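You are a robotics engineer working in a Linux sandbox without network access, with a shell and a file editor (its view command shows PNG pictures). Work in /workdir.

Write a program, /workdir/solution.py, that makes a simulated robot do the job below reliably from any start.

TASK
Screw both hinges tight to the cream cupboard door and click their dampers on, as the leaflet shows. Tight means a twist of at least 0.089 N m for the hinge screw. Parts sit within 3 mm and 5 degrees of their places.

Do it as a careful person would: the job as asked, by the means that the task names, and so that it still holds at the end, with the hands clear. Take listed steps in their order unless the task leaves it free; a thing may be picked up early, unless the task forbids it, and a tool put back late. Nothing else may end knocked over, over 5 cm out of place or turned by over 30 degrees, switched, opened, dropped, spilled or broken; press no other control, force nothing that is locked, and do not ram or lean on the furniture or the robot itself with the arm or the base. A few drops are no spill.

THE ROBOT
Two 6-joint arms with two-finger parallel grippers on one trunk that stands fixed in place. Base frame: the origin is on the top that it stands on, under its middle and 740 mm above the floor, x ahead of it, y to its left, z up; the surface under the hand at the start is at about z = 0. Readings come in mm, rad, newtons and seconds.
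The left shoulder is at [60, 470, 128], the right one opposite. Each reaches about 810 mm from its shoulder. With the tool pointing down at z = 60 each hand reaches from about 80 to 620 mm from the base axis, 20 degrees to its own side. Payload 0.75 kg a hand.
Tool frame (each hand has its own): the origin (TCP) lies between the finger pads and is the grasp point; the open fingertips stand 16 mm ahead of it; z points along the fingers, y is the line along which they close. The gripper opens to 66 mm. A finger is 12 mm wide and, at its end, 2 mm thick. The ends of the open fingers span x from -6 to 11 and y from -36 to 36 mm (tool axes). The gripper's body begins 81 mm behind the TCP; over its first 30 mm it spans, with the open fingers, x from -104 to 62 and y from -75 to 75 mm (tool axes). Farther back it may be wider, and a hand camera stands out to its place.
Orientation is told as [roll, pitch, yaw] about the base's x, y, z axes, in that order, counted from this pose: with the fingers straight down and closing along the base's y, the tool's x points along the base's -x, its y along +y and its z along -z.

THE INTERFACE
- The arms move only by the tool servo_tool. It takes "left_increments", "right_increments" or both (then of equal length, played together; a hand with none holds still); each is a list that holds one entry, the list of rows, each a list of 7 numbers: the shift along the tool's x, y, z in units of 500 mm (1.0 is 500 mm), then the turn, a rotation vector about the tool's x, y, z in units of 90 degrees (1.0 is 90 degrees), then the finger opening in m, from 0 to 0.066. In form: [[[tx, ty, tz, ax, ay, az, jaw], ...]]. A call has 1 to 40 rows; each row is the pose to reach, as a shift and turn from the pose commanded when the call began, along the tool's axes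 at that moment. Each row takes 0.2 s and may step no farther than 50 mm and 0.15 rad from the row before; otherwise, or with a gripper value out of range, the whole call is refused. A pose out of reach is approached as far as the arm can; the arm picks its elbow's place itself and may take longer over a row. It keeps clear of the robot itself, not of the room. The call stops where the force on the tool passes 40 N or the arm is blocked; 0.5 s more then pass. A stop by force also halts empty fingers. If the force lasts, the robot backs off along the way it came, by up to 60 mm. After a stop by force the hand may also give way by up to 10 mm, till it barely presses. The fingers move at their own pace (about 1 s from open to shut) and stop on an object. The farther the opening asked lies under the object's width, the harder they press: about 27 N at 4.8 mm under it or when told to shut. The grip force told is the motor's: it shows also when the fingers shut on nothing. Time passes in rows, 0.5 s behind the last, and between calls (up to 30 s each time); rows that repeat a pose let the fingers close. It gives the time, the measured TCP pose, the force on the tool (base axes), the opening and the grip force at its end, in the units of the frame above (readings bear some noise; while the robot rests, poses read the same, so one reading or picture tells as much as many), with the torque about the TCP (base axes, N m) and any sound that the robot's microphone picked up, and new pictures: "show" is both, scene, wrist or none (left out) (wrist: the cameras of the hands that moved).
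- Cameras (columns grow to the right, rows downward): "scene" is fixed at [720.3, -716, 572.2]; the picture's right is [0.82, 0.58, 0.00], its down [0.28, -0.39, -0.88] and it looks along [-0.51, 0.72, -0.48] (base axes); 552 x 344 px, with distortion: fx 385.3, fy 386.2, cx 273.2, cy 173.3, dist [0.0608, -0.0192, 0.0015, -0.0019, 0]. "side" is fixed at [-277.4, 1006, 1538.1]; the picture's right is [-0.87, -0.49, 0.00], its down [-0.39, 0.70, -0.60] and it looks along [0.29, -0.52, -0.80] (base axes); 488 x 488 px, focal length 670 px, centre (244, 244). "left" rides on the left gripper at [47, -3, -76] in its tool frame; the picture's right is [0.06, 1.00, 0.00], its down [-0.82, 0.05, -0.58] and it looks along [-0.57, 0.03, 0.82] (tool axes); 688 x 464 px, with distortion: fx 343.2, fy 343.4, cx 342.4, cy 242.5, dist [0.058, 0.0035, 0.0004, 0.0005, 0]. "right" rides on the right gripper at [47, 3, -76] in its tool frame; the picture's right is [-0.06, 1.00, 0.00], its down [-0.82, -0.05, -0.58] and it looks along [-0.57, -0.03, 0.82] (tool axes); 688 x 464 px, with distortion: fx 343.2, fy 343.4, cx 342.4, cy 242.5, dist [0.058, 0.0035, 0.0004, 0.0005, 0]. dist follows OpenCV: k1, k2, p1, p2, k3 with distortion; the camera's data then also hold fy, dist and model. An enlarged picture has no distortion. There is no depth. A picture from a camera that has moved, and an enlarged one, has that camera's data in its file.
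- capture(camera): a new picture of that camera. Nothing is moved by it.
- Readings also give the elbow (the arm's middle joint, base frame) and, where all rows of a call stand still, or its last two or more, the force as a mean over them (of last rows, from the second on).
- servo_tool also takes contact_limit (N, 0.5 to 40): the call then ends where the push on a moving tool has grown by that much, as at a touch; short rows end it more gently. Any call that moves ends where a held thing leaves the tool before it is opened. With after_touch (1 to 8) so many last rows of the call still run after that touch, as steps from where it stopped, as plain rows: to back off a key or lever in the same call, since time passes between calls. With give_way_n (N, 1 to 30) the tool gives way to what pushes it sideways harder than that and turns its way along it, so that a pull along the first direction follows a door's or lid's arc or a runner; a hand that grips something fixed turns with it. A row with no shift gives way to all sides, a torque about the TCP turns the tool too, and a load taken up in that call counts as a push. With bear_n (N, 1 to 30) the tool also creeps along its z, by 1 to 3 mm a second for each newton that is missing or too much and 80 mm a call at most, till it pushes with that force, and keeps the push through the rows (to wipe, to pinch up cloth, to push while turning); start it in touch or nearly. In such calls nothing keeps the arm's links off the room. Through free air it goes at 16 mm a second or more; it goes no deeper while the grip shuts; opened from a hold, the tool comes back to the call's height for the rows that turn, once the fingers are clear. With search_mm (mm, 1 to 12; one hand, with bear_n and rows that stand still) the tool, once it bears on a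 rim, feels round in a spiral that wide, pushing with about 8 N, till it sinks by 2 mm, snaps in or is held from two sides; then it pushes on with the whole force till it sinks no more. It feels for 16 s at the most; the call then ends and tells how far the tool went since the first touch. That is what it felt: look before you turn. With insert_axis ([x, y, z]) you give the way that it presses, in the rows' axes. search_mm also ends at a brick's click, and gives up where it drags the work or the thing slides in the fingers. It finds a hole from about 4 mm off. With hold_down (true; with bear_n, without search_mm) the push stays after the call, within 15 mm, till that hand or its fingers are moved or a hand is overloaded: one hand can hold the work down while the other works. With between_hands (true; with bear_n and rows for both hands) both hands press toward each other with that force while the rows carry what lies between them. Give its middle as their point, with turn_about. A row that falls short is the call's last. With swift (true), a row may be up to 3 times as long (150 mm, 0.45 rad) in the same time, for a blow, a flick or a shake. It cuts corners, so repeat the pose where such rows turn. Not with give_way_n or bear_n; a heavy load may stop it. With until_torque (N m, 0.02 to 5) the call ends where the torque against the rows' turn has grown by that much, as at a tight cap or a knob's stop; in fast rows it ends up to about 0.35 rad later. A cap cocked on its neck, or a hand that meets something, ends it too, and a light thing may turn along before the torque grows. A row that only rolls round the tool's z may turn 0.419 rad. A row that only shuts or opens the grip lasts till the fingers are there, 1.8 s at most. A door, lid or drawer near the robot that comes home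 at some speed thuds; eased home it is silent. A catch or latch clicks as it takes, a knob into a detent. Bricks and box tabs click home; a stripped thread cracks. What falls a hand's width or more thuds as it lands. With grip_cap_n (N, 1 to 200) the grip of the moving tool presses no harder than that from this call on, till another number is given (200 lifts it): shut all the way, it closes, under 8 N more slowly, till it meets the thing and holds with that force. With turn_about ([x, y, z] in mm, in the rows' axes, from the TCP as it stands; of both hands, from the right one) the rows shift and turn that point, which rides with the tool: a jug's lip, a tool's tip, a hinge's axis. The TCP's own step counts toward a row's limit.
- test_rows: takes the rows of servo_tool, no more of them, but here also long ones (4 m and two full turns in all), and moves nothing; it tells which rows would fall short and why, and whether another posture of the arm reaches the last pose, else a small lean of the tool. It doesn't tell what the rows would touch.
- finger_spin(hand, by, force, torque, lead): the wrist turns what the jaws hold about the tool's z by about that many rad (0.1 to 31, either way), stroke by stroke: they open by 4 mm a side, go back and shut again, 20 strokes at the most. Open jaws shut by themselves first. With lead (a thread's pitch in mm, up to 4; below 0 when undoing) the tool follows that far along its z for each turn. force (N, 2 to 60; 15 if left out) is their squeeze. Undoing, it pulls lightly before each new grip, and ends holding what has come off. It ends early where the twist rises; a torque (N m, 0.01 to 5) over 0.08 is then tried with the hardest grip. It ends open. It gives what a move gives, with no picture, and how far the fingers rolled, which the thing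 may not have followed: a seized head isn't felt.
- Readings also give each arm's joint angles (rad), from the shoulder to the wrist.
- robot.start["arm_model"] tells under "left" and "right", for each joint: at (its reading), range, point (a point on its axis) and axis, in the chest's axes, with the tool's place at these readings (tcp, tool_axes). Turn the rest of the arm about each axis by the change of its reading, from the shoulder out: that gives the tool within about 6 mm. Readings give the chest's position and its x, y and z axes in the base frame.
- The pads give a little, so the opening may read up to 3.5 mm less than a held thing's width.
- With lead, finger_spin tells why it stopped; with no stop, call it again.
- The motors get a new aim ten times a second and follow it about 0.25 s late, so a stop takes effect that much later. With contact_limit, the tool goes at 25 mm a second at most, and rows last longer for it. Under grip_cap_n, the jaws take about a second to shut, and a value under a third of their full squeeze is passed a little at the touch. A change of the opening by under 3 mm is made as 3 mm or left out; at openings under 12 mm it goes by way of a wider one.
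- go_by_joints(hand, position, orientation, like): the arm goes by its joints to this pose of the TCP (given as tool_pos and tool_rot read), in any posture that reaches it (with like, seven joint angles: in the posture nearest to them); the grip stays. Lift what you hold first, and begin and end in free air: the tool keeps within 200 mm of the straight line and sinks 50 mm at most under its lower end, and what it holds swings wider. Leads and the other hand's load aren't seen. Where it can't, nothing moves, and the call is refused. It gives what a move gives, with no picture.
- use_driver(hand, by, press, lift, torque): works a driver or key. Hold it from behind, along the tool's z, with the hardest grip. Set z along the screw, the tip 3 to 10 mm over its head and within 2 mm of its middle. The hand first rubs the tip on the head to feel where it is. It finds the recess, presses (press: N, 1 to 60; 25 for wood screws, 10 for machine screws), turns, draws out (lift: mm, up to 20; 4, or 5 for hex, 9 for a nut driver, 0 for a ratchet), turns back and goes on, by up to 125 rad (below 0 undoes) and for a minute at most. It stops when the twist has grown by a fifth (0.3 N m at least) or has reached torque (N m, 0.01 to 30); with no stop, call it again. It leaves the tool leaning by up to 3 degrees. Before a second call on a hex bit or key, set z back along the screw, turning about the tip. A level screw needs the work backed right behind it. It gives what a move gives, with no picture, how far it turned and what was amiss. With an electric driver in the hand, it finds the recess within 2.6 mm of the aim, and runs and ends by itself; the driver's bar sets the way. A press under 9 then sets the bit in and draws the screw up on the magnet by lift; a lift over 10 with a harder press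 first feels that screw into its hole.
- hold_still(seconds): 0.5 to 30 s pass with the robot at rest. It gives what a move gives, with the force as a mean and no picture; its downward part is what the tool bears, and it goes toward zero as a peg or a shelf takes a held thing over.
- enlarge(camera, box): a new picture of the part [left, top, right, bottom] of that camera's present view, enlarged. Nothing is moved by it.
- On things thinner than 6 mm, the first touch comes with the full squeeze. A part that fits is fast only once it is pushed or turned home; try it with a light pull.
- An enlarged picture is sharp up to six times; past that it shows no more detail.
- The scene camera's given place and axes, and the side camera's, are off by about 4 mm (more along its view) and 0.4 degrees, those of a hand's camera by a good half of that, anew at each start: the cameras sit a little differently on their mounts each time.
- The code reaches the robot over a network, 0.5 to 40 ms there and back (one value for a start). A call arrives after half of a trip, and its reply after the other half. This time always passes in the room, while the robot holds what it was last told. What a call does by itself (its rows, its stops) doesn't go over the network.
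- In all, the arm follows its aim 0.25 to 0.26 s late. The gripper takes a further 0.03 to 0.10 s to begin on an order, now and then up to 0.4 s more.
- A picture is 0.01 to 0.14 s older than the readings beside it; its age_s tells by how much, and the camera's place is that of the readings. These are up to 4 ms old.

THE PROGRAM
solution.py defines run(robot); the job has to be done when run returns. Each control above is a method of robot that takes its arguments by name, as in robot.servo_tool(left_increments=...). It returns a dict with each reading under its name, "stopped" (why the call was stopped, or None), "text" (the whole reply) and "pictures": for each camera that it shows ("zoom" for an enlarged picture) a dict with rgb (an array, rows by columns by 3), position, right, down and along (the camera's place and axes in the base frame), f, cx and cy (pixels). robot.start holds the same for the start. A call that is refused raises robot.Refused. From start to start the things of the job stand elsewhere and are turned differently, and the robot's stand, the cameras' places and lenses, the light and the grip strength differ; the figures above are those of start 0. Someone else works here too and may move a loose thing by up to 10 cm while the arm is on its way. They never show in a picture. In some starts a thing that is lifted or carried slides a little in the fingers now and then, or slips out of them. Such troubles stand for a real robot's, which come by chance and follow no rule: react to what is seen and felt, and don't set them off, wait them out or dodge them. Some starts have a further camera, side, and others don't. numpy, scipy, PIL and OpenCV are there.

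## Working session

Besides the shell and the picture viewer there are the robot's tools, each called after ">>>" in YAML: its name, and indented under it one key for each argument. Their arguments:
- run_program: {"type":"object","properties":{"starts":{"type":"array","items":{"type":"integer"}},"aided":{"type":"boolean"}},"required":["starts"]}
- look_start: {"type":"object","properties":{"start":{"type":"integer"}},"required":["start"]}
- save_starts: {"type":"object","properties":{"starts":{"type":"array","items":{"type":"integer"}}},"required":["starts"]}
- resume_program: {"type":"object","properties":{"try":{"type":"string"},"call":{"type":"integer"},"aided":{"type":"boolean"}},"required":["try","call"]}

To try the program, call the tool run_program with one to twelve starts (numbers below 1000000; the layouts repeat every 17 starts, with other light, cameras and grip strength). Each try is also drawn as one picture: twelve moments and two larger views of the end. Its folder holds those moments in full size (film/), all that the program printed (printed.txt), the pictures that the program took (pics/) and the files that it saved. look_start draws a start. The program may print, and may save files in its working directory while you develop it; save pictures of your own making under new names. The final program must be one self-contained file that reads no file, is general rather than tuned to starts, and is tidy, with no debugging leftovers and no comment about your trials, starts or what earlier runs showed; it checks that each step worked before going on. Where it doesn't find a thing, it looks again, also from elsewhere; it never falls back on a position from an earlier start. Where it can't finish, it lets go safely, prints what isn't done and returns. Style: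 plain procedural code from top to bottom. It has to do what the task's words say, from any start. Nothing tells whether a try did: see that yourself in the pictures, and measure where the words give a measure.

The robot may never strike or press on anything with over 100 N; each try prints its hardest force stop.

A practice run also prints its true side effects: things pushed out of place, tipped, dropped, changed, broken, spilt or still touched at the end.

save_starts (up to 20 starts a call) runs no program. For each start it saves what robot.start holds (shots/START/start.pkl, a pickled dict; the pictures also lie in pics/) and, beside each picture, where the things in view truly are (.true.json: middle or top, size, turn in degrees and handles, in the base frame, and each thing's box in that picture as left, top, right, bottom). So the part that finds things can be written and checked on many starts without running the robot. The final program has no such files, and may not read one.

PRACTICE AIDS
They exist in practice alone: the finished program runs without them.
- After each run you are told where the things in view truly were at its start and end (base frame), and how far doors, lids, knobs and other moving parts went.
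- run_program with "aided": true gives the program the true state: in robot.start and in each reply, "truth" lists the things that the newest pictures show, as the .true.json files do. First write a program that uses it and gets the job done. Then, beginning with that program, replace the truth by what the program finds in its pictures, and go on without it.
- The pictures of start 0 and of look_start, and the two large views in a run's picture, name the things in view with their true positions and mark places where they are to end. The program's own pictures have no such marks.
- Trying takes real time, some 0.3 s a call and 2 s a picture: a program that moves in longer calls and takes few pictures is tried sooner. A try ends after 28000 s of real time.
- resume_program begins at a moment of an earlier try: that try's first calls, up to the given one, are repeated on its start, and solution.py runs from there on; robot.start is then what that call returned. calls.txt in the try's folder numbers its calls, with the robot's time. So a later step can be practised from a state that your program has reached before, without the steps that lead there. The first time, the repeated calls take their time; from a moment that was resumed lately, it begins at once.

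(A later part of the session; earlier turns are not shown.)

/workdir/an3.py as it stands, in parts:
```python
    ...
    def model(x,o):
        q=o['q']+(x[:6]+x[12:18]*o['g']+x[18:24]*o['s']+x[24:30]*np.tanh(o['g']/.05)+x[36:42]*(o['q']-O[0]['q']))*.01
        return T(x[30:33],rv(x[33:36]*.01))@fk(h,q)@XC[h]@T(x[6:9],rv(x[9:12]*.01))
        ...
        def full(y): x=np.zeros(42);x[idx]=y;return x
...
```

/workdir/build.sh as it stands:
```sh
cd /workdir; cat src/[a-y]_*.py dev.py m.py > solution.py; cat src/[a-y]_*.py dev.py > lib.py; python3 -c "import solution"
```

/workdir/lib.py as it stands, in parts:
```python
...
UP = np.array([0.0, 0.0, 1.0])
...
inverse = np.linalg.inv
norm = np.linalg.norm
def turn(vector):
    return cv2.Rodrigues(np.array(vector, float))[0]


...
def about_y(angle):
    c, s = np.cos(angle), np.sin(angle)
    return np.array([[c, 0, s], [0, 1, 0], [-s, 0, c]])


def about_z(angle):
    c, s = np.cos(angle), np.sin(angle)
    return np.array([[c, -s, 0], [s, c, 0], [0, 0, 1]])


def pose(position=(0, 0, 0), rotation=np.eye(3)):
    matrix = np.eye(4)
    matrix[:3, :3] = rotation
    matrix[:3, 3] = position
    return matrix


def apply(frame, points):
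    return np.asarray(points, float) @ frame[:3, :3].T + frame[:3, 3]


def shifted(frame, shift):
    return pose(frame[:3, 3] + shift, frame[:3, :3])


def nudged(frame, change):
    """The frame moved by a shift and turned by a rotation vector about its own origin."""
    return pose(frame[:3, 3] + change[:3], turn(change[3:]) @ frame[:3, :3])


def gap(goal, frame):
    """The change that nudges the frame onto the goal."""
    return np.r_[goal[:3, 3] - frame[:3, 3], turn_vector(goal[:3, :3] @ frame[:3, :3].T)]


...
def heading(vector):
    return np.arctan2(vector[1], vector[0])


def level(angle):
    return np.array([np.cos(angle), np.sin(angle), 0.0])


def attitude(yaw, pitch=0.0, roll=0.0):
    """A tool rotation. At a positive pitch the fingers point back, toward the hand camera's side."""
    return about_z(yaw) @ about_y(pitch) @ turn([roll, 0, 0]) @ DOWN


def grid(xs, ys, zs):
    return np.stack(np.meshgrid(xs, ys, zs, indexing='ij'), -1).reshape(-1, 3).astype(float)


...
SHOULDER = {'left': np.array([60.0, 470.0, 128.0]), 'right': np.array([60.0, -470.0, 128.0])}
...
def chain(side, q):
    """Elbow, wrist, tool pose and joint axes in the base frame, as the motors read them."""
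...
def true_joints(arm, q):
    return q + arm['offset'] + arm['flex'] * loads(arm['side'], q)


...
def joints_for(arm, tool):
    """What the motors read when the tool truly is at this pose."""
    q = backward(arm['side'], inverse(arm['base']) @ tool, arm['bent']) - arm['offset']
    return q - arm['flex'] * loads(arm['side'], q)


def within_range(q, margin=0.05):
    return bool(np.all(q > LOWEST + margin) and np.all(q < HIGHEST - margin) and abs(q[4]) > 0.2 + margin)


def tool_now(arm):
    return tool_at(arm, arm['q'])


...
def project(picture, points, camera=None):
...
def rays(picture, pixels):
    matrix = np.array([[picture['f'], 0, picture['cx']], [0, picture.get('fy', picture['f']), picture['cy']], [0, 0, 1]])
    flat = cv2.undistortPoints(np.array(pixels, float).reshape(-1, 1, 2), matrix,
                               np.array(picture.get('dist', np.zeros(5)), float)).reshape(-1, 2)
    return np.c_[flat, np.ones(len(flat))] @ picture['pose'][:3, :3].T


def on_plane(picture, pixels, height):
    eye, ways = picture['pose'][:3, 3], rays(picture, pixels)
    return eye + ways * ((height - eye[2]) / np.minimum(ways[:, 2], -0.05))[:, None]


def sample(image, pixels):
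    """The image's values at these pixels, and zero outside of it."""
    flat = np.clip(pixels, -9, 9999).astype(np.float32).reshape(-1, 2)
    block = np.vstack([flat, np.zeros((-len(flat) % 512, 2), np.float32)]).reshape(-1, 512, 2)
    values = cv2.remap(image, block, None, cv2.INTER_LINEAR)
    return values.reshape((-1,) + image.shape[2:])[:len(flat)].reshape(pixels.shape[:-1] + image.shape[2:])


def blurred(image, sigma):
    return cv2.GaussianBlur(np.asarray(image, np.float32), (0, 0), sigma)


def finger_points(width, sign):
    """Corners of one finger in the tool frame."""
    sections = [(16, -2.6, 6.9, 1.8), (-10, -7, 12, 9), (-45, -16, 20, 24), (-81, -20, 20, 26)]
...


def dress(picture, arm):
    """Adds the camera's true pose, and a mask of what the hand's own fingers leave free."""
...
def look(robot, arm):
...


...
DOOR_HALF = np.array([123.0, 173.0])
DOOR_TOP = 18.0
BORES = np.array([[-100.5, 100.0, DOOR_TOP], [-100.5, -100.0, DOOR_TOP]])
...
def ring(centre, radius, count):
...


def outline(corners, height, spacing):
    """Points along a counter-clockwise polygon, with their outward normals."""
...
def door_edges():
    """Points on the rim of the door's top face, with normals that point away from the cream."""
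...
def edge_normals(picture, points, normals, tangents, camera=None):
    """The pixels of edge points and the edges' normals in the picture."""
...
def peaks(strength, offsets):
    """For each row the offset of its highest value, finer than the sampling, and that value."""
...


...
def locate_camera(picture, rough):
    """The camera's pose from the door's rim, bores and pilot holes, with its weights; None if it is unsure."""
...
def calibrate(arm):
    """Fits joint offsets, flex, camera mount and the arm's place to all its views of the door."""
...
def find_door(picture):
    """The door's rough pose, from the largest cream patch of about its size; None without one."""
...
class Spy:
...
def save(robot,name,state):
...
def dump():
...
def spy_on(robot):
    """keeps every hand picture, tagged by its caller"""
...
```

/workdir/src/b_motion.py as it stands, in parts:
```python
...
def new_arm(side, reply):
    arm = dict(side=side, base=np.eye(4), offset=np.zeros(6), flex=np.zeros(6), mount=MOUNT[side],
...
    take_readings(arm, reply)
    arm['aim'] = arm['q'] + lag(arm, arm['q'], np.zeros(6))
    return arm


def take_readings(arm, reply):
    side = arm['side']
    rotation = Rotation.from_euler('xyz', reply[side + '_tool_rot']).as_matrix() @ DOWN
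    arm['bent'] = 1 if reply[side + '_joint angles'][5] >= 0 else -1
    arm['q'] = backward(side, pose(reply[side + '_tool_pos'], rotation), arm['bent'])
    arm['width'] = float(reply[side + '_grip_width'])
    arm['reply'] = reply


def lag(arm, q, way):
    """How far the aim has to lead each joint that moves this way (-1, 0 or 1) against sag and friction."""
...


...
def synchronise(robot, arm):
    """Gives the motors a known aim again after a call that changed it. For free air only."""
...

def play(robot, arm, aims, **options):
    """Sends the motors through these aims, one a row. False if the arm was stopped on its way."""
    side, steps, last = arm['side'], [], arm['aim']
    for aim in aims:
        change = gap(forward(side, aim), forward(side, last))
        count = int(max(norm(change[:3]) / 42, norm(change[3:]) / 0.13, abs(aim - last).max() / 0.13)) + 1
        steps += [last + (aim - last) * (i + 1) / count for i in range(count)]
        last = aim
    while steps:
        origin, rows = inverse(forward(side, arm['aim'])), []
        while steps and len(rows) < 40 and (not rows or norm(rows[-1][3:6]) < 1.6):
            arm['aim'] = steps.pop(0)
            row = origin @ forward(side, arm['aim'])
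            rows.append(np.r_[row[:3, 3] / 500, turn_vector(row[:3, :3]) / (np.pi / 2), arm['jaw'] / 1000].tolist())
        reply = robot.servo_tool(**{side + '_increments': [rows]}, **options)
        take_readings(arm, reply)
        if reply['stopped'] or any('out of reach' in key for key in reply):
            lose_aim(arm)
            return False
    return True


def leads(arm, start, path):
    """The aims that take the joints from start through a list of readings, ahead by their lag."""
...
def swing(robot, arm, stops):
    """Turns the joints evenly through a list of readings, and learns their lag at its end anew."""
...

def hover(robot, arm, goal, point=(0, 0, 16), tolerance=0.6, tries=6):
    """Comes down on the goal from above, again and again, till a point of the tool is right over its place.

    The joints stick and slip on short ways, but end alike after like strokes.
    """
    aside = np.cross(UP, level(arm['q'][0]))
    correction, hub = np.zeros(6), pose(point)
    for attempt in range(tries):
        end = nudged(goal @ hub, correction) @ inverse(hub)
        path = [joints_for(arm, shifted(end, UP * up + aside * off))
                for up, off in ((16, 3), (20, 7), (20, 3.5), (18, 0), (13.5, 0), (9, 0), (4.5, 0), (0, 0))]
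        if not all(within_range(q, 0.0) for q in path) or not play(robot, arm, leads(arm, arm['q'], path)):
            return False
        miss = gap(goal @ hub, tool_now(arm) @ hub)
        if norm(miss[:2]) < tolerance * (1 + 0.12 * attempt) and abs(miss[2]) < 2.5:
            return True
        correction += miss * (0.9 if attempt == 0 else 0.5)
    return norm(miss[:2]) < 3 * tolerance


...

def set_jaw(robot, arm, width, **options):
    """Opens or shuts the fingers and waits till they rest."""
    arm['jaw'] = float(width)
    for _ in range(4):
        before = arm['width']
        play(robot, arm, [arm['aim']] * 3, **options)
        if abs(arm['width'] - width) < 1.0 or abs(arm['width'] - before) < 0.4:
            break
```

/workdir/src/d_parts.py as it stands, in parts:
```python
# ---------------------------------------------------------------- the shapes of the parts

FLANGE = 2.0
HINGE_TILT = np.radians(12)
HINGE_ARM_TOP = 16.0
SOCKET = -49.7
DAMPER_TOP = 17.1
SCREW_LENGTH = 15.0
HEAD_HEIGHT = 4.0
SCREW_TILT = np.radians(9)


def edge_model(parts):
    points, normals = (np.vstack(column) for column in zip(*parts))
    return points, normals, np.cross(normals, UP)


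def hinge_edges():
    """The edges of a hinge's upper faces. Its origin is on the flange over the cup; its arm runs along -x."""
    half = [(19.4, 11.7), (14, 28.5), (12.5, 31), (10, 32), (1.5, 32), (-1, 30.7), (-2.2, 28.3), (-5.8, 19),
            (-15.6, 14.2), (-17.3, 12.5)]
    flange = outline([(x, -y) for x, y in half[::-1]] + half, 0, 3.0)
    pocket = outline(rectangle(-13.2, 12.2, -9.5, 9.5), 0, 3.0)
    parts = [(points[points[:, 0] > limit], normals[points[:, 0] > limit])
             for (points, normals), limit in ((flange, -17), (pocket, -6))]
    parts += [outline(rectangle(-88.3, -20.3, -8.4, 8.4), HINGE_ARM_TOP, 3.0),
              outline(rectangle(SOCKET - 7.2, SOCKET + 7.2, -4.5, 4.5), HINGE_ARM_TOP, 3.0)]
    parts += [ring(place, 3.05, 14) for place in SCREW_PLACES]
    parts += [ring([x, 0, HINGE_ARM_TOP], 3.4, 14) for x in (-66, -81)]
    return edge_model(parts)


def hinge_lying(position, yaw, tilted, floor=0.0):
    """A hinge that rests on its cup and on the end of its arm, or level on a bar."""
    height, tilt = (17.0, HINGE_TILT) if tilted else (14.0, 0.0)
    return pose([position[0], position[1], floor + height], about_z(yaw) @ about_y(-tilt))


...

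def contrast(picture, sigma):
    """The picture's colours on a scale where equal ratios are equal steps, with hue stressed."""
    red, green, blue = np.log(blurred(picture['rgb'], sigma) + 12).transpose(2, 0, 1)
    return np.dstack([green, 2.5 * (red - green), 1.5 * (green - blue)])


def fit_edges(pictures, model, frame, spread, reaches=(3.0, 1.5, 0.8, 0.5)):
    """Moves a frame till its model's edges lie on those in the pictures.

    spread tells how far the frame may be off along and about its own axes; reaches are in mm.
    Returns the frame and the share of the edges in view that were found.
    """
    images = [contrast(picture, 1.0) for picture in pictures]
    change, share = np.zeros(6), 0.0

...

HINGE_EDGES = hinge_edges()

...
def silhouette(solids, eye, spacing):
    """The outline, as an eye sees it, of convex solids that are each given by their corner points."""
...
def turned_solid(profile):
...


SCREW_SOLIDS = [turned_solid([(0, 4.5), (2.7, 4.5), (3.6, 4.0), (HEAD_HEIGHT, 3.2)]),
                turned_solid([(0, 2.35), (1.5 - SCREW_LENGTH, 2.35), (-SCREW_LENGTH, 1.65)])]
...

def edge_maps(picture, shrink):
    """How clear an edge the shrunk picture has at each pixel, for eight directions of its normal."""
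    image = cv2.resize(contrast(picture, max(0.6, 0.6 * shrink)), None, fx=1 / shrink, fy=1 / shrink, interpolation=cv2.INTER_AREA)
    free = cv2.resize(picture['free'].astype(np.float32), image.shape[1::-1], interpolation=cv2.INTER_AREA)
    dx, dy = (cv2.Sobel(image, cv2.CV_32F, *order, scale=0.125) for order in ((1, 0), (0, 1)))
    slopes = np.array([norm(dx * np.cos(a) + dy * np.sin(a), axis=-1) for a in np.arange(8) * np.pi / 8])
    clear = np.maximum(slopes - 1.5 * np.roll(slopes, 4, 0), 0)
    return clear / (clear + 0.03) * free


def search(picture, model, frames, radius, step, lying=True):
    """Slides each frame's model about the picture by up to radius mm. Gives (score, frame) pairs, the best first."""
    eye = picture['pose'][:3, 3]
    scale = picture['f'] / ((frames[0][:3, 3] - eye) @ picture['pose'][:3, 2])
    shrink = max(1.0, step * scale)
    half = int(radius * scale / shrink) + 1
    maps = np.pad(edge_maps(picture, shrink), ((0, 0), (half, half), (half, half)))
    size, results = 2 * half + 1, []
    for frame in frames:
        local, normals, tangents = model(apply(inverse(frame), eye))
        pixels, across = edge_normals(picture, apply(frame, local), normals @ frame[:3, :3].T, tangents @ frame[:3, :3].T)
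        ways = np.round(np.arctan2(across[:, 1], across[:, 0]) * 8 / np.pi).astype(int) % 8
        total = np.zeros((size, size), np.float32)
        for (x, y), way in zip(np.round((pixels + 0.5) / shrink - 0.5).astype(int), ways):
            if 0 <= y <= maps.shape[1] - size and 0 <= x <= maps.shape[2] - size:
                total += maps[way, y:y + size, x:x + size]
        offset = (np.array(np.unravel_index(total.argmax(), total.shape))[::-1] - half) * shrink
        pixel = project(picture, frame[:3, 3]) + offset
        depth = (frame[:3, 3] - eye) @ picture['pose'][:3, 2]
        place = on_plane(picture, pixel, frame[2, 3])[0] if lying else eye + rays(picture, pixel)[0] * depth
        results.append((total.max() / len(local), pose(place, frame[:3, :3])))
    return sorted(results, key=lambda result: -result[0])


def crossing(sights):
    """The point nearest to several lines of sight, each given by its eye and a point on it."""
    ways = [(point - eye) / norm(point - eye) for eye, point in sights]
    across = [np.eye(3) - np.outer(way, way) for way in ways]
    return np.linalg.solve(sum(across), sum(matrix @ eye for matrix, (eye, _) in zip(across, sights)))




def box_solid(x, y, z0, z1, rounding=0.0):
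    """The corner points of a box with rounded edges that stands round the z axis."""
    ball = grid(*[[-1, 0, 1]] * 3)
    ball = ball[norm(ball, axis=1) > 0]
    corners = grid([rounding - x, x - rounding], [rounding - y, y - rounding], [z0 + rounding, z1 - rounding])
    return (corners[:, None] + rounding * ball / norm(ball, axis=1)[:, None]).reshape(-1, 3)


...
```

```bash
cd /workdir && cp -r src src_old1 && python3 - <<'EOF'
import re
# ---- motion
s=open('src/b_motion.py').read()
s=s.replace("""               drag=np.zeros((2, 6)), jaw=66.0, load=None, weight=0.0, views=[], fit=np.zeros(24), synced=False)""",
"""               drag=np.zeros((2, 6)), jaw=66.0, load=None, weight=0.0, heard='', synced=False,
               views=[], creams=[], fit=np.zeros(24))""")
s=s.replace("""    arm['reply'] = reply
""","""    arm['heard'] += str(reply.get('heard', ''))
    arm['reply'] = reply
""")
i=s.index('def hover'); j=s.index('def set_jaw')
s=s[:i]+'''def stroke(robot, arm, end, depth=0.0):
    """Rises, swings a little aside and comes straight down to a pose, and then on by a depth."""
    aside, height = np.cross(UP, level(arm['q'][0])), tool_now(arm)[2, 3] - end[2, 3]
    way = [(up, off) for up, off in ((3, 0), (10, 0), (16, 3)) if up > height]
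    way += [(20, 7), (20, 3.5), (18, 0), (13.5, 0), (9, 0), (4.5, 0)]
    way += [(-down, 0) for down in np.linspace(0, depth, int(np.ceil(depth / 3)) + 1)]
    path = [joints_for(arm, shifted(end, UP * up + aside * off)) for up, off in way]
    return all(within_range(q, 0.0) for q in path) and play(robot, arm, leads(arm, arm['q'], path))


def hover(robot, arm, goal, point, tolerance):
    """Comes down on the goal again and again till a point of the tool is right over its place.

    The joints stick and slip on short ways, but end alike after like strokes. Gives the pose to stroke to, or None.
    """
    correction, hub = np.zeros(6), pose(point)
    for attempt in range(6):
        end = nudged(goal @ hub, correction) @ inverse(hub)
        if not stroke(robot, arm, end):
            return None
        miss = gap(goal @ hub, tool_now(arm) @ hub)
        if norm(miss[:2]) < tolerance * (1 + 0.15 * attempt) and abs(miss[2]) < 2 * tolerance + 0.5:
            return end
        correction += miss * (0.8, 0.5, 0.4, 0.3, 0.3, 0.3)[attempt]
    return nudged(goal @ hub, correction) @ inverse(hub)


def relax(robot, arm):
    """Stops pressing, and stays in place."""
    return play(robot, arm, [arm['q'] + lag(arm, arm['q'], np.zeros(6))] * 2)


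'''+s[j:]
s=s.replace('''def set_jaw(robot, arm, width, **options):''','''def set_jaw(robot, arm, width):''').replace("[arm['aim']] * 3, **options)","[arm['aim']] * 3)")
s=s.replace("def play(robot, arm, aims, **options):","def play(robot, arm, aims):").replace("[rows]}, **options)","[rows]})")
open('src/b_motion.py','w').write(s)

# ---- parts
s=open('src/d_parts.py').read()
open('src/d_parts.py','w').write('''# ---------------------------------------------------------------- the shapes of the parts

HINGE_ARM_TOP = 16.0
SOCKET = -49.7
DAMPER_TOP = 17.1
SCREW_LENGTH = 15.0
HEAD_HEIGHT = 4.0
BLOCK_TOP = 70.0


def flat_edges(parts):
    points, normals = (np.vstack(column) for column in zip(*parts))
    return points, normals, np.cross(normals, UP)


'''+s[s.index('def hinge_edges'):s.index('def hinge_lying')].replace('edge_model','flat_edges')+s[s.index('HINGE_EDGES = '):s.index('SCREW_SOLIDS')]+s[s.index('def box_solid'):s.index('DAMPER_SOLIDS')]+'''HEAD_SOLID = turned_solid([(0, 4.5), (2.7, 4.5), (3.6, 4.0), (HEAD_HEIGHT, 3.2)])
SCREW_SOLIDS = [HEAD_SOLID, turned_solid([(0, 2.35), (1.5 - SCREW_LENGTH, 2.35), (-SCREW_LENGTH, 1.65)])]
DAMPER_SOLIDS = [box_solid(21, 11.4, 7, DAMPER_TOP, 1.6), box_solid(18, 11.4, 0, 9, 0.3),
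                 turned_solid([(19, 4), (33, 4), (34, 3)]) @ about_y(np.pi / 2).T + [0, 0, 12.3]]
BIT_SOLIDS = [turned_solid([(0, 0.9), (6.5, 2.9), (23.5, 2.9)]), turned_solid([(23.5, 3.4), (60, 3.4)])]
HANDLE_SOLID = box_solid(21, 21, 110, 220, 6)


def screw_model(eye):
    """A screw's outline. Its origin is under its head, and its tip points along -z."""
    return silhouette(SCREW_SOLIDS, eye, 0.7)


def started_model(eye):
    """What shows of a screw that stands in its hole."""
    edges = screw_model(eye)
    return [column[edges[0][:, 2] > -8] for column in edges]


def head_model(eye):
    return silhouette([HEAD_SOLID], eye, 0.5)


def damper_model(eye):
    """A damper's outline. Its origin is under the middle of its body, and its plunger points along x."""
    return silhouette(DAMPER_SOLIDS, eye, 1.5)


def handle_model(eye):
    """The outline of the electric driver's handle. The driver's origin is at its tip, and z runs up its shaft."""
    return silhouette([HANDLE_SOLID], eye, 2.5)


def bit_model(eye):
    edges = silhouette(BIT_SOLIDS, eye, 0.7)
    return [column[edges[0][:, 2] < 26] for column in edges]


def hole_model(eye):
    """The rim of the driver's hole in the tool block."""
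    return flat_edges([ring([0, 0, 0], 5.7, 32)])


# ---------------------------------------------------------------- fitting shapes to pictures


'''+s[s.index('def contrast'):s.index('def fit_edges')]+'''def edge_pixels(picture, model, frame):
    """The model's edge points in its own frame, their pixels and their normals in the picture."""
    local, normals, tangents = model(apply(inverse(frame), picture['pose'][:3, 3]))
    return (local, *edge_normals(picture, apply(frame, local), normals @ frame[:3, :3].T, tangents @ frame[:3, :3].T))


def fit_edges(picture, model, frame, spread, reaches, axes):
    """Moves a frame till its model's edges lie on those in the picture.

    spread tells how far the frame may be off along and about the given axes; reaches are in mm.
    Returns the frame and the share of the edges in view that were found.
    """
    image, change, share = contrast(picture, 1.0), np.zeros(6), 0.0

    def moved(values):
        return nudged(frame, ((values * spread).reshape(2, 3) @ axes.T).ravel())

    for reach in reaches:
        local, pixels, across = edge_pixels(picture, model, moved(change))
        scale = picture['f'] / np.mean((apply(moved(change), local) - picture['pose'][:3, 3]) @ picture['pose'][:3, 2])
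        span = max(reach * scale, 2.0)
        offsets = np.linspace(-span, span, int(4 * span) + 1)
        line = pixels[:, None] + offsets[:, None] * across[:, None]
        step = norm(sample(image, line + 1.2 * across[:, None]) - sample(image, line - 1.2 * across[:, None]), axis=-1)
        offset, strength = peaks(np.minimum(step, 0.15 + 0.3 * step) * (1 - 0.5 * (offsets / span) ** 2), offsets)
        visible = sample(picture['free'], line[:, [0, -1]]).min(1) > 0.9
        good = visible & (strength > 0.04) & (abs(offset) < 0.9 * span)
        if good.sum() < 12:
            return frame, 0.0
        seen = pixels + offset[:, None] * across

        def errors(values):
            return ((project(picture, apply(moved(values), local[good])) - seen[good]) * across[good]).sum(1) / scale

        def cost(values):
            miss = errors(values) / (reach / 4)
            return np.r_[np.sign(miss) * np.sqrt(np.log1p(miss ** 2)), values]

        change = least_squares(cost, change, max_nfev=10).x
        share = np.sum(abs(errors(change)) < 0.6 * span / scale) / visible.sum()
    return moved(change), share


'''+s[s.index('def edge_maps'):s.index('def search')]+'''def search(picture, model, frames, radius, step, lying):
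    """Slides each frame's model about the picture by up to radius mm. Gives (score, frame) pairs, the best first.

    A frame that is lying keeps its height; any other keeps its distance from the camera.
    """
    eye, along = picture['pose'][:3, 3], picture['pose'][:3, 2]
    middle = model(apply(inverse(frames[0]), eye))[0].mean(0)
    scale = picture['f'] / max((apply(frames[0], middle) - eye) @ along, 30)
    shrink = max(1.0, step * scale)
    half = int(radius * scale / shrink) + 1
    maps = np.pad(edge_maps(picture, shrink), ((0, 0), (half, half), (half, half)))
    size, results = 2 * half + 1, []
    for frame in frames:
        local, pixels, across = edge_pixels(picture, model, frame)
        ways = np.round(np.arctan2(across[:, 1], across[:, 0]) * 8 / np.pi).astype(int) % 8
        total = np.zeros((size, size), np.float32)
        for (x, y), way in zip(np.round((pixels + 0.5) / shrink - 0.5).astype(int), ways):
            if 0 <= y <= maps.shape[1] - size and 0 <= x <= maps.shape[2] - size:
                total += maps[way, y:y + size, x:x + size]
        offset = (np.array(np.unravel_index(total.argmax(), total.shape))[::-1] - half) * shrink
        centre = apply(frame, middle)
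        pixel = project(picture, centre) + offset
        found = on_plane(picture, pixel, centre[2]) if lying else eye + rays(picture, pixel) * ((centre - eye) @ along)
        in_view = max(sample(picture['free'], pixels + offset).sum(), 0.6 * len(local))
        results.append((total.max() / in_view, shifted(frame, found[0] - centre)))
    return sorted(results, key=lambda result: -result[0])


def match(picture, model, frames, radius, step, spread, axes=np.eye(3), lying=False):
    """The pose near one of the frames at which the model shows in the picture, or None. step is its grain, in mm."""
    if picture is None:
        return None
    fits = []
    for _, frame in search(picture, model, frames, radius, step, lying)[:3]:
        frame, share = fit_edges(picture, model, frame, np.array(spread), step * np.array([3.0, 1.6, 0.9, 0.6]), axes)
        fits.append((share * search(picture, model, [frame], 0, step, lying)[0][0], frame))
    quality, frame = max(fits, key=lambda fit: fit[0])
    return frame if quality > 0.3 else None


'''+s[s.index('def crossing'):s.index('def box_solid')].rstrip()+'\n\n\n')
EOF
cat > src/e_room.py <<'EOF'
# ---------------------------------------------------------------- a height map of the bench, and routes over it

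CELL = 3.0
CORNER = np.array([-450.0, -720.0, 0.0])
CELLS = grid(np.arange(270), np.arange(480), [0]).reshape(270, 480, 3) * CELL + CORNER
FLOOR = np.where(np.all(abs(CELLS[..., :2]) < DOOR_HALF, -1), DOOR_TOP, 0.0)
LOW = 32.0          # no loose part or batten is higher
TALL = 275.0        # nothing on the bench is higher
PARKED = {1: np.array([0, -0.49, 1.68, 0, 1.65, 0]), -1: np.array([0, -0.7, 2.3, 0, -0.45, 0])}


def cell_of(points):
    index = np.round((np.asarray(points)[..., :2] - CORNER[:2]) / CELL).astype(int)
    return np.clip(index[..., 0], 0, FLOOR.shape[0] - 1), np.clip(index[..., 1], 0, FLOOR.shape[1] - 1)


def disc(centre, radius):
    return norm(CELLS[..., :2] - np.asarray(centre)[:2], axis=-1) < radius


def widened(heights, margin):
    size = 2 * int(round(margin / CELL)) + 1
    return cv2.dilate(heights.astype(np.float32), cv2.getStructuringElement(cv2.MORPH_ELLIPSE, (size, size)))


def footprint(points, margin):
    mask = np.zeros(FLOOR.shape, np.uint8)
    cv2.fillConvexPoly(mask, cv2.convexHull(np.column_stack(cell_of(points)[::-1]).astype(np.int32)), 1)
    return widened(mask, margin) > 0


def update_heights(job):
    job['heights'] = np.maximum(job['tall'], FLOOR + LOW * job['occupied'])
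    job['roomy'] = widened(job['heights'], 15) + 9


def shell(x0, x1, y0, y1, z0, z1, spacing=16):
    """Points on the faces of a box."""
    points = grid(*[np.linspace(a, b, int((b - a) / spacing) + 2) for a, b in ((x0, x1), (y0, y1), (z0, z1))])
    return points[np.any((points == [x0, y0, z0]) | (points == [x1, y1, z1]), axis=1)]


HAND_POINTS = np.vstack([shell(-25, 25, -75, 75, -97, -72), shell(41, 62, -12, 12, -93, -70),
                         shell(-118, -40, -23, 23, -136, -92), shell(-36, 36, -36, 36, -235, -100, 30)])


def body_points(arm, q):
    """Points on the hand, on what it holds and, last, on the forearm, when the motors read q."""
    corners = np.hstack([finger_points(arm['jaw'] or arm['width'], sign).reshape(4, 4, 3) for sign in (-1, 1)])
    fingers = [a + (b - a) * t for a, b in zip(corners, corners[1:]) for t in np.arange(5) / 5]
    load = [] if arm['load'] is None else [apply(arm['held'], arm['load']['hull'])]
    elbow, wrist, tool, _ = chain(arm['side'], true_joints(arm, q))
    forearm = np.linspace(wrist, elbow, 8)[:, None] + 36 * grid([-1, 1], [-1, 1], [-1])
    return apply(arm['base'], np.vstack([apply(tool, np.vstack([HAND_POINTS] + fingers + load)), forearm.reshape(-1, 3)]))


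def shoulder_of(arm):
    return apply(arm['base'], SHOULDER[arm['side']])


def other_arm(job, arm):
    return job['arms']['left' if arm['side'] == 'right' else 'right']


def is_clear(arm, q, heights, others=None):
    """Whether the arm keeps over these heights, and away from its own shoulder and from some other points."""
    points = body_points(arm, q)
    if np.any(points[:, 2] < heights[cell_of(points)]):
        return False
    upper_arm = apply(arm['base'], np.linspace(SHOULDER[arm['side']] - UP * 100, chain(arm['side'], q)[0], 12))
    return cdist(points[:-32:2], upper_arm).min() > 62 and (others is None or cdist(points[::3], others).min() > 45)


def other_points(job, arm):
    other = other_arm(job, arm)
    return body_points(other, other['q'])[::2]


def lifted(arm, q, height):
    """The joints with the hand raised: straight up if it can be, else by the shoulder alone."""
    tool = tool_at(arm, q)
    straight = joints_for(arm, shifted(tool, UP * height))
    if within_range(straight) and abs(straight - q).max() < 1.2:
        return straight
    return q - np.array([0, height / max(norm((tool[:3, 3] - shoulder_of(arm))[:2]), 250), 0, 0, 0, 0])


def route(job, arm, goal):
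    """The stops of a low way to the goal's joint readings that touches nothing, or None."""
    others = other_points(job, arm)

    def open_leg(start, end):
        count = int(abs(end - start).max() / 0.04) + 1
        steps = sorted(np.arange(count + 1) / count, key=lambda t: abs(t - 0.5))
        return all(is_clear(arm, start + (end - start) * t, job['roomy'], others) for t in steps)

    if not is_clear(arm, goal, FLOOR - 9, others):
        return None
    ends = [[up for up in (lifted(arm, q, height) for height in (0, 15, 30, 55, 90, 140, 200, 280))
             if within_range(up, 0.0) and open_leg(up, up)] for q in (arm['q'], goal)]
    pairs = sorted(itertools.product(*map(enumerate, ends)), key=lambda pair: pair[0][0] + pair[1][0])
    drawn_back = [np.r_[q[0], PARKED[arm['bent']][1:]] for q in (arm['q'], (arm['q'] + goal) / 2, goal)]
    for via in ([], drawn_back[1:2], drawn_back[::2]):
        for (_, up), (_, over) in pairs:
            stops = [up] + via + [over]
            if all(open_leg(a, b) for a, b in zip(stops, stops[1:])):
                stops = [arm['q']] + stops + [goal]
                return [b for a, b in zip(stops, stops[1:]) if abs(b - a).max() > 1e-4]
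    return None


def travel(robot, job, arm, goal):
    """Takes the arm to these joint readings; the other one makes way. False if there is no way or it was stopped."""
    if not arm['synced']:
        synchronise(robot, arm)
    stops, other = route(job, arm, goal), other_arm(job, arm)
    if stops is None and other['load'] is None:
        way_out = route(job, other, PARKED[other['bent']])
        if way_out and swing(robot, other, way_out):
            stops = route(job, arm, goal)
    return stops is not None and (not stops or swing(robot, arm, stops))


def park(robot, job, arm):
    return abs(arm['q'] - PARKED[arm['bent']]).max() < 0.1 or travel(robot, job, arm, PARKED[arm['bent']])


def effort(arm, q):
    return abs(q - arm['q']) @ [2, 2, 1.5, 1, 1, 0.6]


def leaned(yaw, toward, angle):
    """A tool rotation with the fingers swung from straight down toward a heading."""
    return turn(np.cross(-UP, level(toward)) * angle) @ attitude(yaw)


def aimed(arm, target, rotation, distance, slant):
    """The tool pose that puts the camera this far from a target, on a line of sight that slants from the fingers."""
    sight = np.array([-np.sin(slant), 0, np.cos(slant)])
    return pose(target - rotation @ (sight * distance + arm['mount'][:3, 3]), rotation)


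def viewpoints(job, arm, tools):
    """The joint readings of those tool poses that the arm can take with room to spare."""
    others = other_points(job, arm)
    for tool in tools:
        q = joints_for(arm, tool)
        if within_range(q, 0.1) and is_clear(arm, q, job['roomy'], others):
            yield q


EOF
cat > src/f_survey.py <<'EOF'
# ---------------------------------------------------------------- getting to know the arms and the bench

SPARSE = (slice(2, None, 5), slice(2, None, 5))
COLOUR_HEIGHTS = {'metal': 5.0, 'orange': 12.0, 'green': 170.0, 'yellow': 150.0}


def chroma(picture):
    """For each pixel how much redder than green and how much greener than blue it is."""
    red, green, blue = np.log(blurred(picture['rgb'], 0.9) + 6).transpose(2, 0, 1)
    return np.dstack([red - green, green - blue])


def in_view(robot, arm, tool, points):
    """Which points the camera sees past the open fingers with the tool at this pose."""
    camera = tool @ arm['mount']
    pixels = project(robot.start['pictures'][arm['side']], points, camera)
    return ((points - camera[:3, 3]) @ camera[:3, 2] > 40) & (sample(arm['open view'], pixels) > 0.5)


def view_door(robot, arm):
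    """Adds the present view of the door to the arm's calibration."""
    picture = look(robot, arm)
    found = locate_camera(picture, len(arm['views']) < 4)
    if found is not None:
        arm['views'].append((arm['q'], *found))
        calibrate(arm)
        face = project(picture, grid(np.linspace(-70, 100, 12), np.linspace(-150, 150, 12), [DOOR_TOP]), found[0])
        arm['creams'].append(np.median(sample(chroma(picture), face[sample(picture['free'], face) > 0.5]), axis=0))


def calibrate_arm(robot, job, arm, count, distances, steepest):
    """Looks at the door from postures that differ as much as they can."""
    random, rim, tools = job['random'], door_edges()[0], []
    for _ in range(2500):
        target = np.array([random.uniform(-130, 0), random.uniform(-130, 130), DOOR_TOP])
        rotation = leaned(*random.uniform(-np.pi, np.pi, 2), random.uniform(0, steepest))
        tools.append(aimed(arm, target, rotation, random.uniform(*distances), random.uniform(0.1, 0.7)))
    tools = (tool for tool in tools if tool[2, 3] > 70 and in_view(robot, arm, tool, BORES).any()
             and in_view(robot, arm, tool, rim).mean() > 0.45)
    choices, visited = list(itertools.islice(viewpoints(job, arm, tools), 120)), [view[0] for view in arm['views']]
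    wanted = len(arm['views']) + count
    for _ in range(2 * count):
        if not choices or len(arm['views']) >= wanted:
            break
        novelty = [min([norm((q - old) * [3, 2, 1.5, 1.5, 1.5, 0.5]) for old in visited] + [9]) - 0.1 * effort(arm, q)
                   for q in choices]
        visited.append(choices.pop(np.argmax(novelty)))
        if travel(robot, job, arm, visited[-1]):
            view_door(robot, arm)


def meet_door(robot, job):
    """Finds the door, which sets the work frame, and gets a first calibration of both arms from high up."""
    arms = list(job['arms'].values())
    for arm in arms:
        arm['open view'] = dress(robot.start['pictures'][arm['side']], arm)['free']
        swing(robot, arm, [lifted(arm, arm['q'], max(330 - tool_now(arm)[2, 3], 15))])
        synchronise(robot, arm)
        swing(robot, arm, [PARKED[1]])
    for arm in arms:
        for waist in -np.sign(SHOULDER[arm['side']][1]) * np.array([1.0, 0.7, 1.3]):
            place = SHOULDER[arm['side']] * [1, 1, 0] + level(waist) * 410 + UP * 330
            swing(robot, arm, [joints_for(arm, pose(place, attitude(0.8 * waist, -0.05)))])
            door = find_door(look(robot, arm))
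            if door is not None:
                break
        swing(robot, arm, [PARKED[1]])
        if door is None:
            return False
        arm['first base'] = inverse(door)
    for arm in arms:
        arm['base'] = arm['first base']
    for arm in arms:
        calibrate_arm(robot, job, arm, 6, (380, 520), 0.7)
        park(robot, job, arm)
    return all(len(arm['views']) >= 3 for arm in arms)


def colour_masks(arm, picture):
    """The pixels that show bare table or door, and those of each colour of the things."""
    red, yellow = (chroma(picture) - np.median(arm['creams'], axis=0)).transpose(2, 0, 1)
    pixels = grid(*map(np.arange, red.shape), [0])[:, 1::-1]
    on_door = np.all(abs(on_plane(picture, pixels, DOOR_TOP)[:, :2]) < DOOR_HALF, axis=1).reshape(red.shape)
    bright = blurred(picture['rgb'][..., 1], 0.9) > 0.82 * cv2.medianBlur(picture['rgb'][..., 1].copy(), 31)
    cream = (np.hypot(red, yellow) < 0.06) & bright
    table = (red > 0.06) & (red < 0.42) & (yellow < 0.1 * red - 0.025)
    return {'bare': np.where(on_door, cream, table), 'metal': (red < 0.06) & (yellow < np.where(bright, -0.04, 0)),
            'orange': (red > 0.22) & (yellow > 0.1) & (yellow < 1.5 * red),
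            'green': (red < -0.15) & (yellow > 0.4 * red + 0.06), 'yellow': (red > 0) & (yellow > 0.25 + 0.7 * red)}


def note_picture(job, arm, picture):
    """Clears the cells of the map that the picture shows bare, and counts the colours over the others."""
    masks, eye = colour_masks(arm, picture), picture['pose'][:3, 3]

    def distances(mask, height):
        """For each cell how far it lies from the mask's edge, inside of it, as a share of the likely error."""
        points = CELLS + np.maximum(FLOOR, height)[..., None] * UP
        pixels, depth = project(picture, points), (points - eye) @ picture['pose'][:3, 2]
        inside = sample(cv2.distanceTransform(mask.astype(np.uint8), cv2.DIST_L2, 3), pixels)
        seen = (sample(picture['free'], pixels) > 0.9) & (depth > 40) & (norm((CELLS - eye)[..., :2], axis=-1) < 1.3 * eye[2])
        return inside * depth / picture['f'] / (2 + 0.005 * abs(depth)), seen

    inside, seen = distances(masks['bare'] & (picture['free'] > 0.5), 2.0)
    job['occupied'] &= ~(seen & (inside > 1))
    job['sightings'] += seen
    for colour, height in COLOUR_HEIGHTS.items():
        outside, seen = distances(~masks[colour], height)
        job['votes'][colour] += seen * np.where(outside < 1, 1, -1)
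    update_heights(job)


def survey(robot, job, arm, wanted):
    """Takes pictures till the wanted cells of the map are known to be bare or have been seen three times."""
    if not wanted.any():
        return
    arm['jaw'] = 66.0
    random, points = job['random'], CELLS[SPARSE]
    tools = (aimed(arm, target, leaned(*random.uniform(-np.pi, np.pi, 2), random.uniform(0, 0.6)),
                   random.uniform(290, 480), random.uniform(0.1, 0.6)) for target in random.choice(CELLS[wanted], 1500))
    choices = list(itertools.islice(viewpoints(job, arm, tools), 200))
    covers = [in_view(robot, arm, tool, points) & (norm((points - tool[:3, 3])[..., :2], axis=-1) < tool[2, 3] + 30)
              for tool in (tool_at(arm, q) for q in choices)]
    for _ in range(14):
        need = (wanted * job['occupied'] * np.maximum(1 - job['sightings'] / 3, 0) ** 1.5)[SPARSE]
        gains = [need[cells].sum() / (1 + 0.06 * effort(arm, q)) for q, cells in zip(choices, covers)]
        if max(gains, default=0) < 0.005 * wanted[SPARSE].sum() + 1:
            break
        covers.pop(np.argmax(gains))
        if travel(robot, job, arm, choices.pop(np.argmax(gains))):
            note_picture(job, arm, look(robot, arm))


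def survey_again(robot, job, wanted):
    """Forgets what lay on these cells, and has each arm look at those on its side."""
    wanted = wanted & job['bench']
    job['occupied'] |= wanted
    for counts in [job['sightings'], *job['votes'].values()]:
        counts[wanted] = 0
    update_heights(job)
    for arm in job['arms'].values():
        other = other_arm(job, arm)
        nearer = norm(CELLS - shoulder_of(arm), axis=-1) < norm(CELLS - shoulder_of(other), axis=-1) + 80
        if (nearer & wanted & job['occupied'] & (job['sightings'] < 2)).sum() > 200 and park(robot, job, other):
            survey(robot, job, arm, wanted & nearer)


def strongest(weights, size):
    """Where a patch of this size holds the most weight, and its mean weight."""
    score = cv2.blur(weights.astype(np.float32), (int(size / CELL) | 1,) * 2)
    return CELLS[np.unravel_index(score.argmax(), score.shape)], score.max()


def map_tall_things(job):
    """Takes wide things for tall ones, save for the arms' own feet and the tool block."""
    occupied = job['occupied'] & (FLOOR == 0)
    wide = occupied & (widened(widened(~occupied, 26) == 0, 34) > 0)
    job['tall'] = TALL * wide
    for arm in job['arms'].values():
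        job['tall'][disc(shoulder_of(arm), 190)] = 0
        job['tall'][disc(shoulder_of(arm), 70)] = 200
        job['tall'][disc(arm['base'][:3, 3], 60)] = 1000
        job['bench'] &= ~disc(shoulder_of(arm), 120)
    green, seen = strongest(job['votes']['green'] * occupied, 30)
    yellow, also_seen = strongest(job['votes']['yellow'] * occupied * disc(green, 130), 18)
    if seen > 0.5 and also_seen > 0.5:
        block = shifted(pose(rotation=about_z(heading(yellow - green))), (green + yellow) / 2)
        cells = footprint(apply(block, grid([-95, 95], [-35, 35], [0])), 6)
        job['tall'] = np.where(cells, BLOCK_TOP + 2, job['tall'] * (widened(cells, 45) == 0))
        job['tall'][disc(yellow, 26)] = 200
        job['tall'][disc(green, 38)] = 230
    job['bench'] &= job['tall'] == 0
    update_heights(job)


def new_job(robot):
    job = dict(arms={side: new_arm(side, robot.start) for side in ('left', 'right')}, random=np.random.default_rng(1),
               tall=np.full(FLOOR.shape, TALL), occupied=np.ones(FLOOR.shape, bool), sightings=np.zeros(FLOOR.shape),
               votes={colour: np.zeros(FLOOR.shape) for colour in COLOUR_HEIGHTS})
    update_heights(job)
    return job


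def get_ready(robot, job):
    """Calibrates the arms and maps the bench."""
    if not meet_door(robot, job):
        return False
    left, right = job['arms'].values()
    ahead, aside, _ = np.moveaxis(apply(inverse(left['base']), CELLS), -1, 0)
    job['bench'] = ((ahead > 30) & (ahead < 720) & (abs(aside) < 620)
                    & (disc(shoulder_of(left), 680) | disc(shoulder_of(right), 680) | (FLOOR > 0)))
    survey_again(robot, job, job['bench'])
    map_tall_things(job)
    for arm in (right, left):
        park(robot, job, other_arm(job, arm))
        calibrate_arm(robot, job, arm, 9, (170, 300), 0.85)
    return True


EOF
cat > m.py <<'EOF'
def run(robot):
    robot=Spy(robot); spy_on(robot)
    try: main(robot)
    finally: dump()
def main(robot):
    job=new_job(robot); t0=time.process_time()
    print('ready',get_ready(robot,job),[(len(a['views']),calibrate(a)) for a in job['arms'].values()],robot.n,robot.t,time.process_time()-t0)
    save(robot,'cal',job)
EOF
sh build.sh
```

```text
(no output)
```

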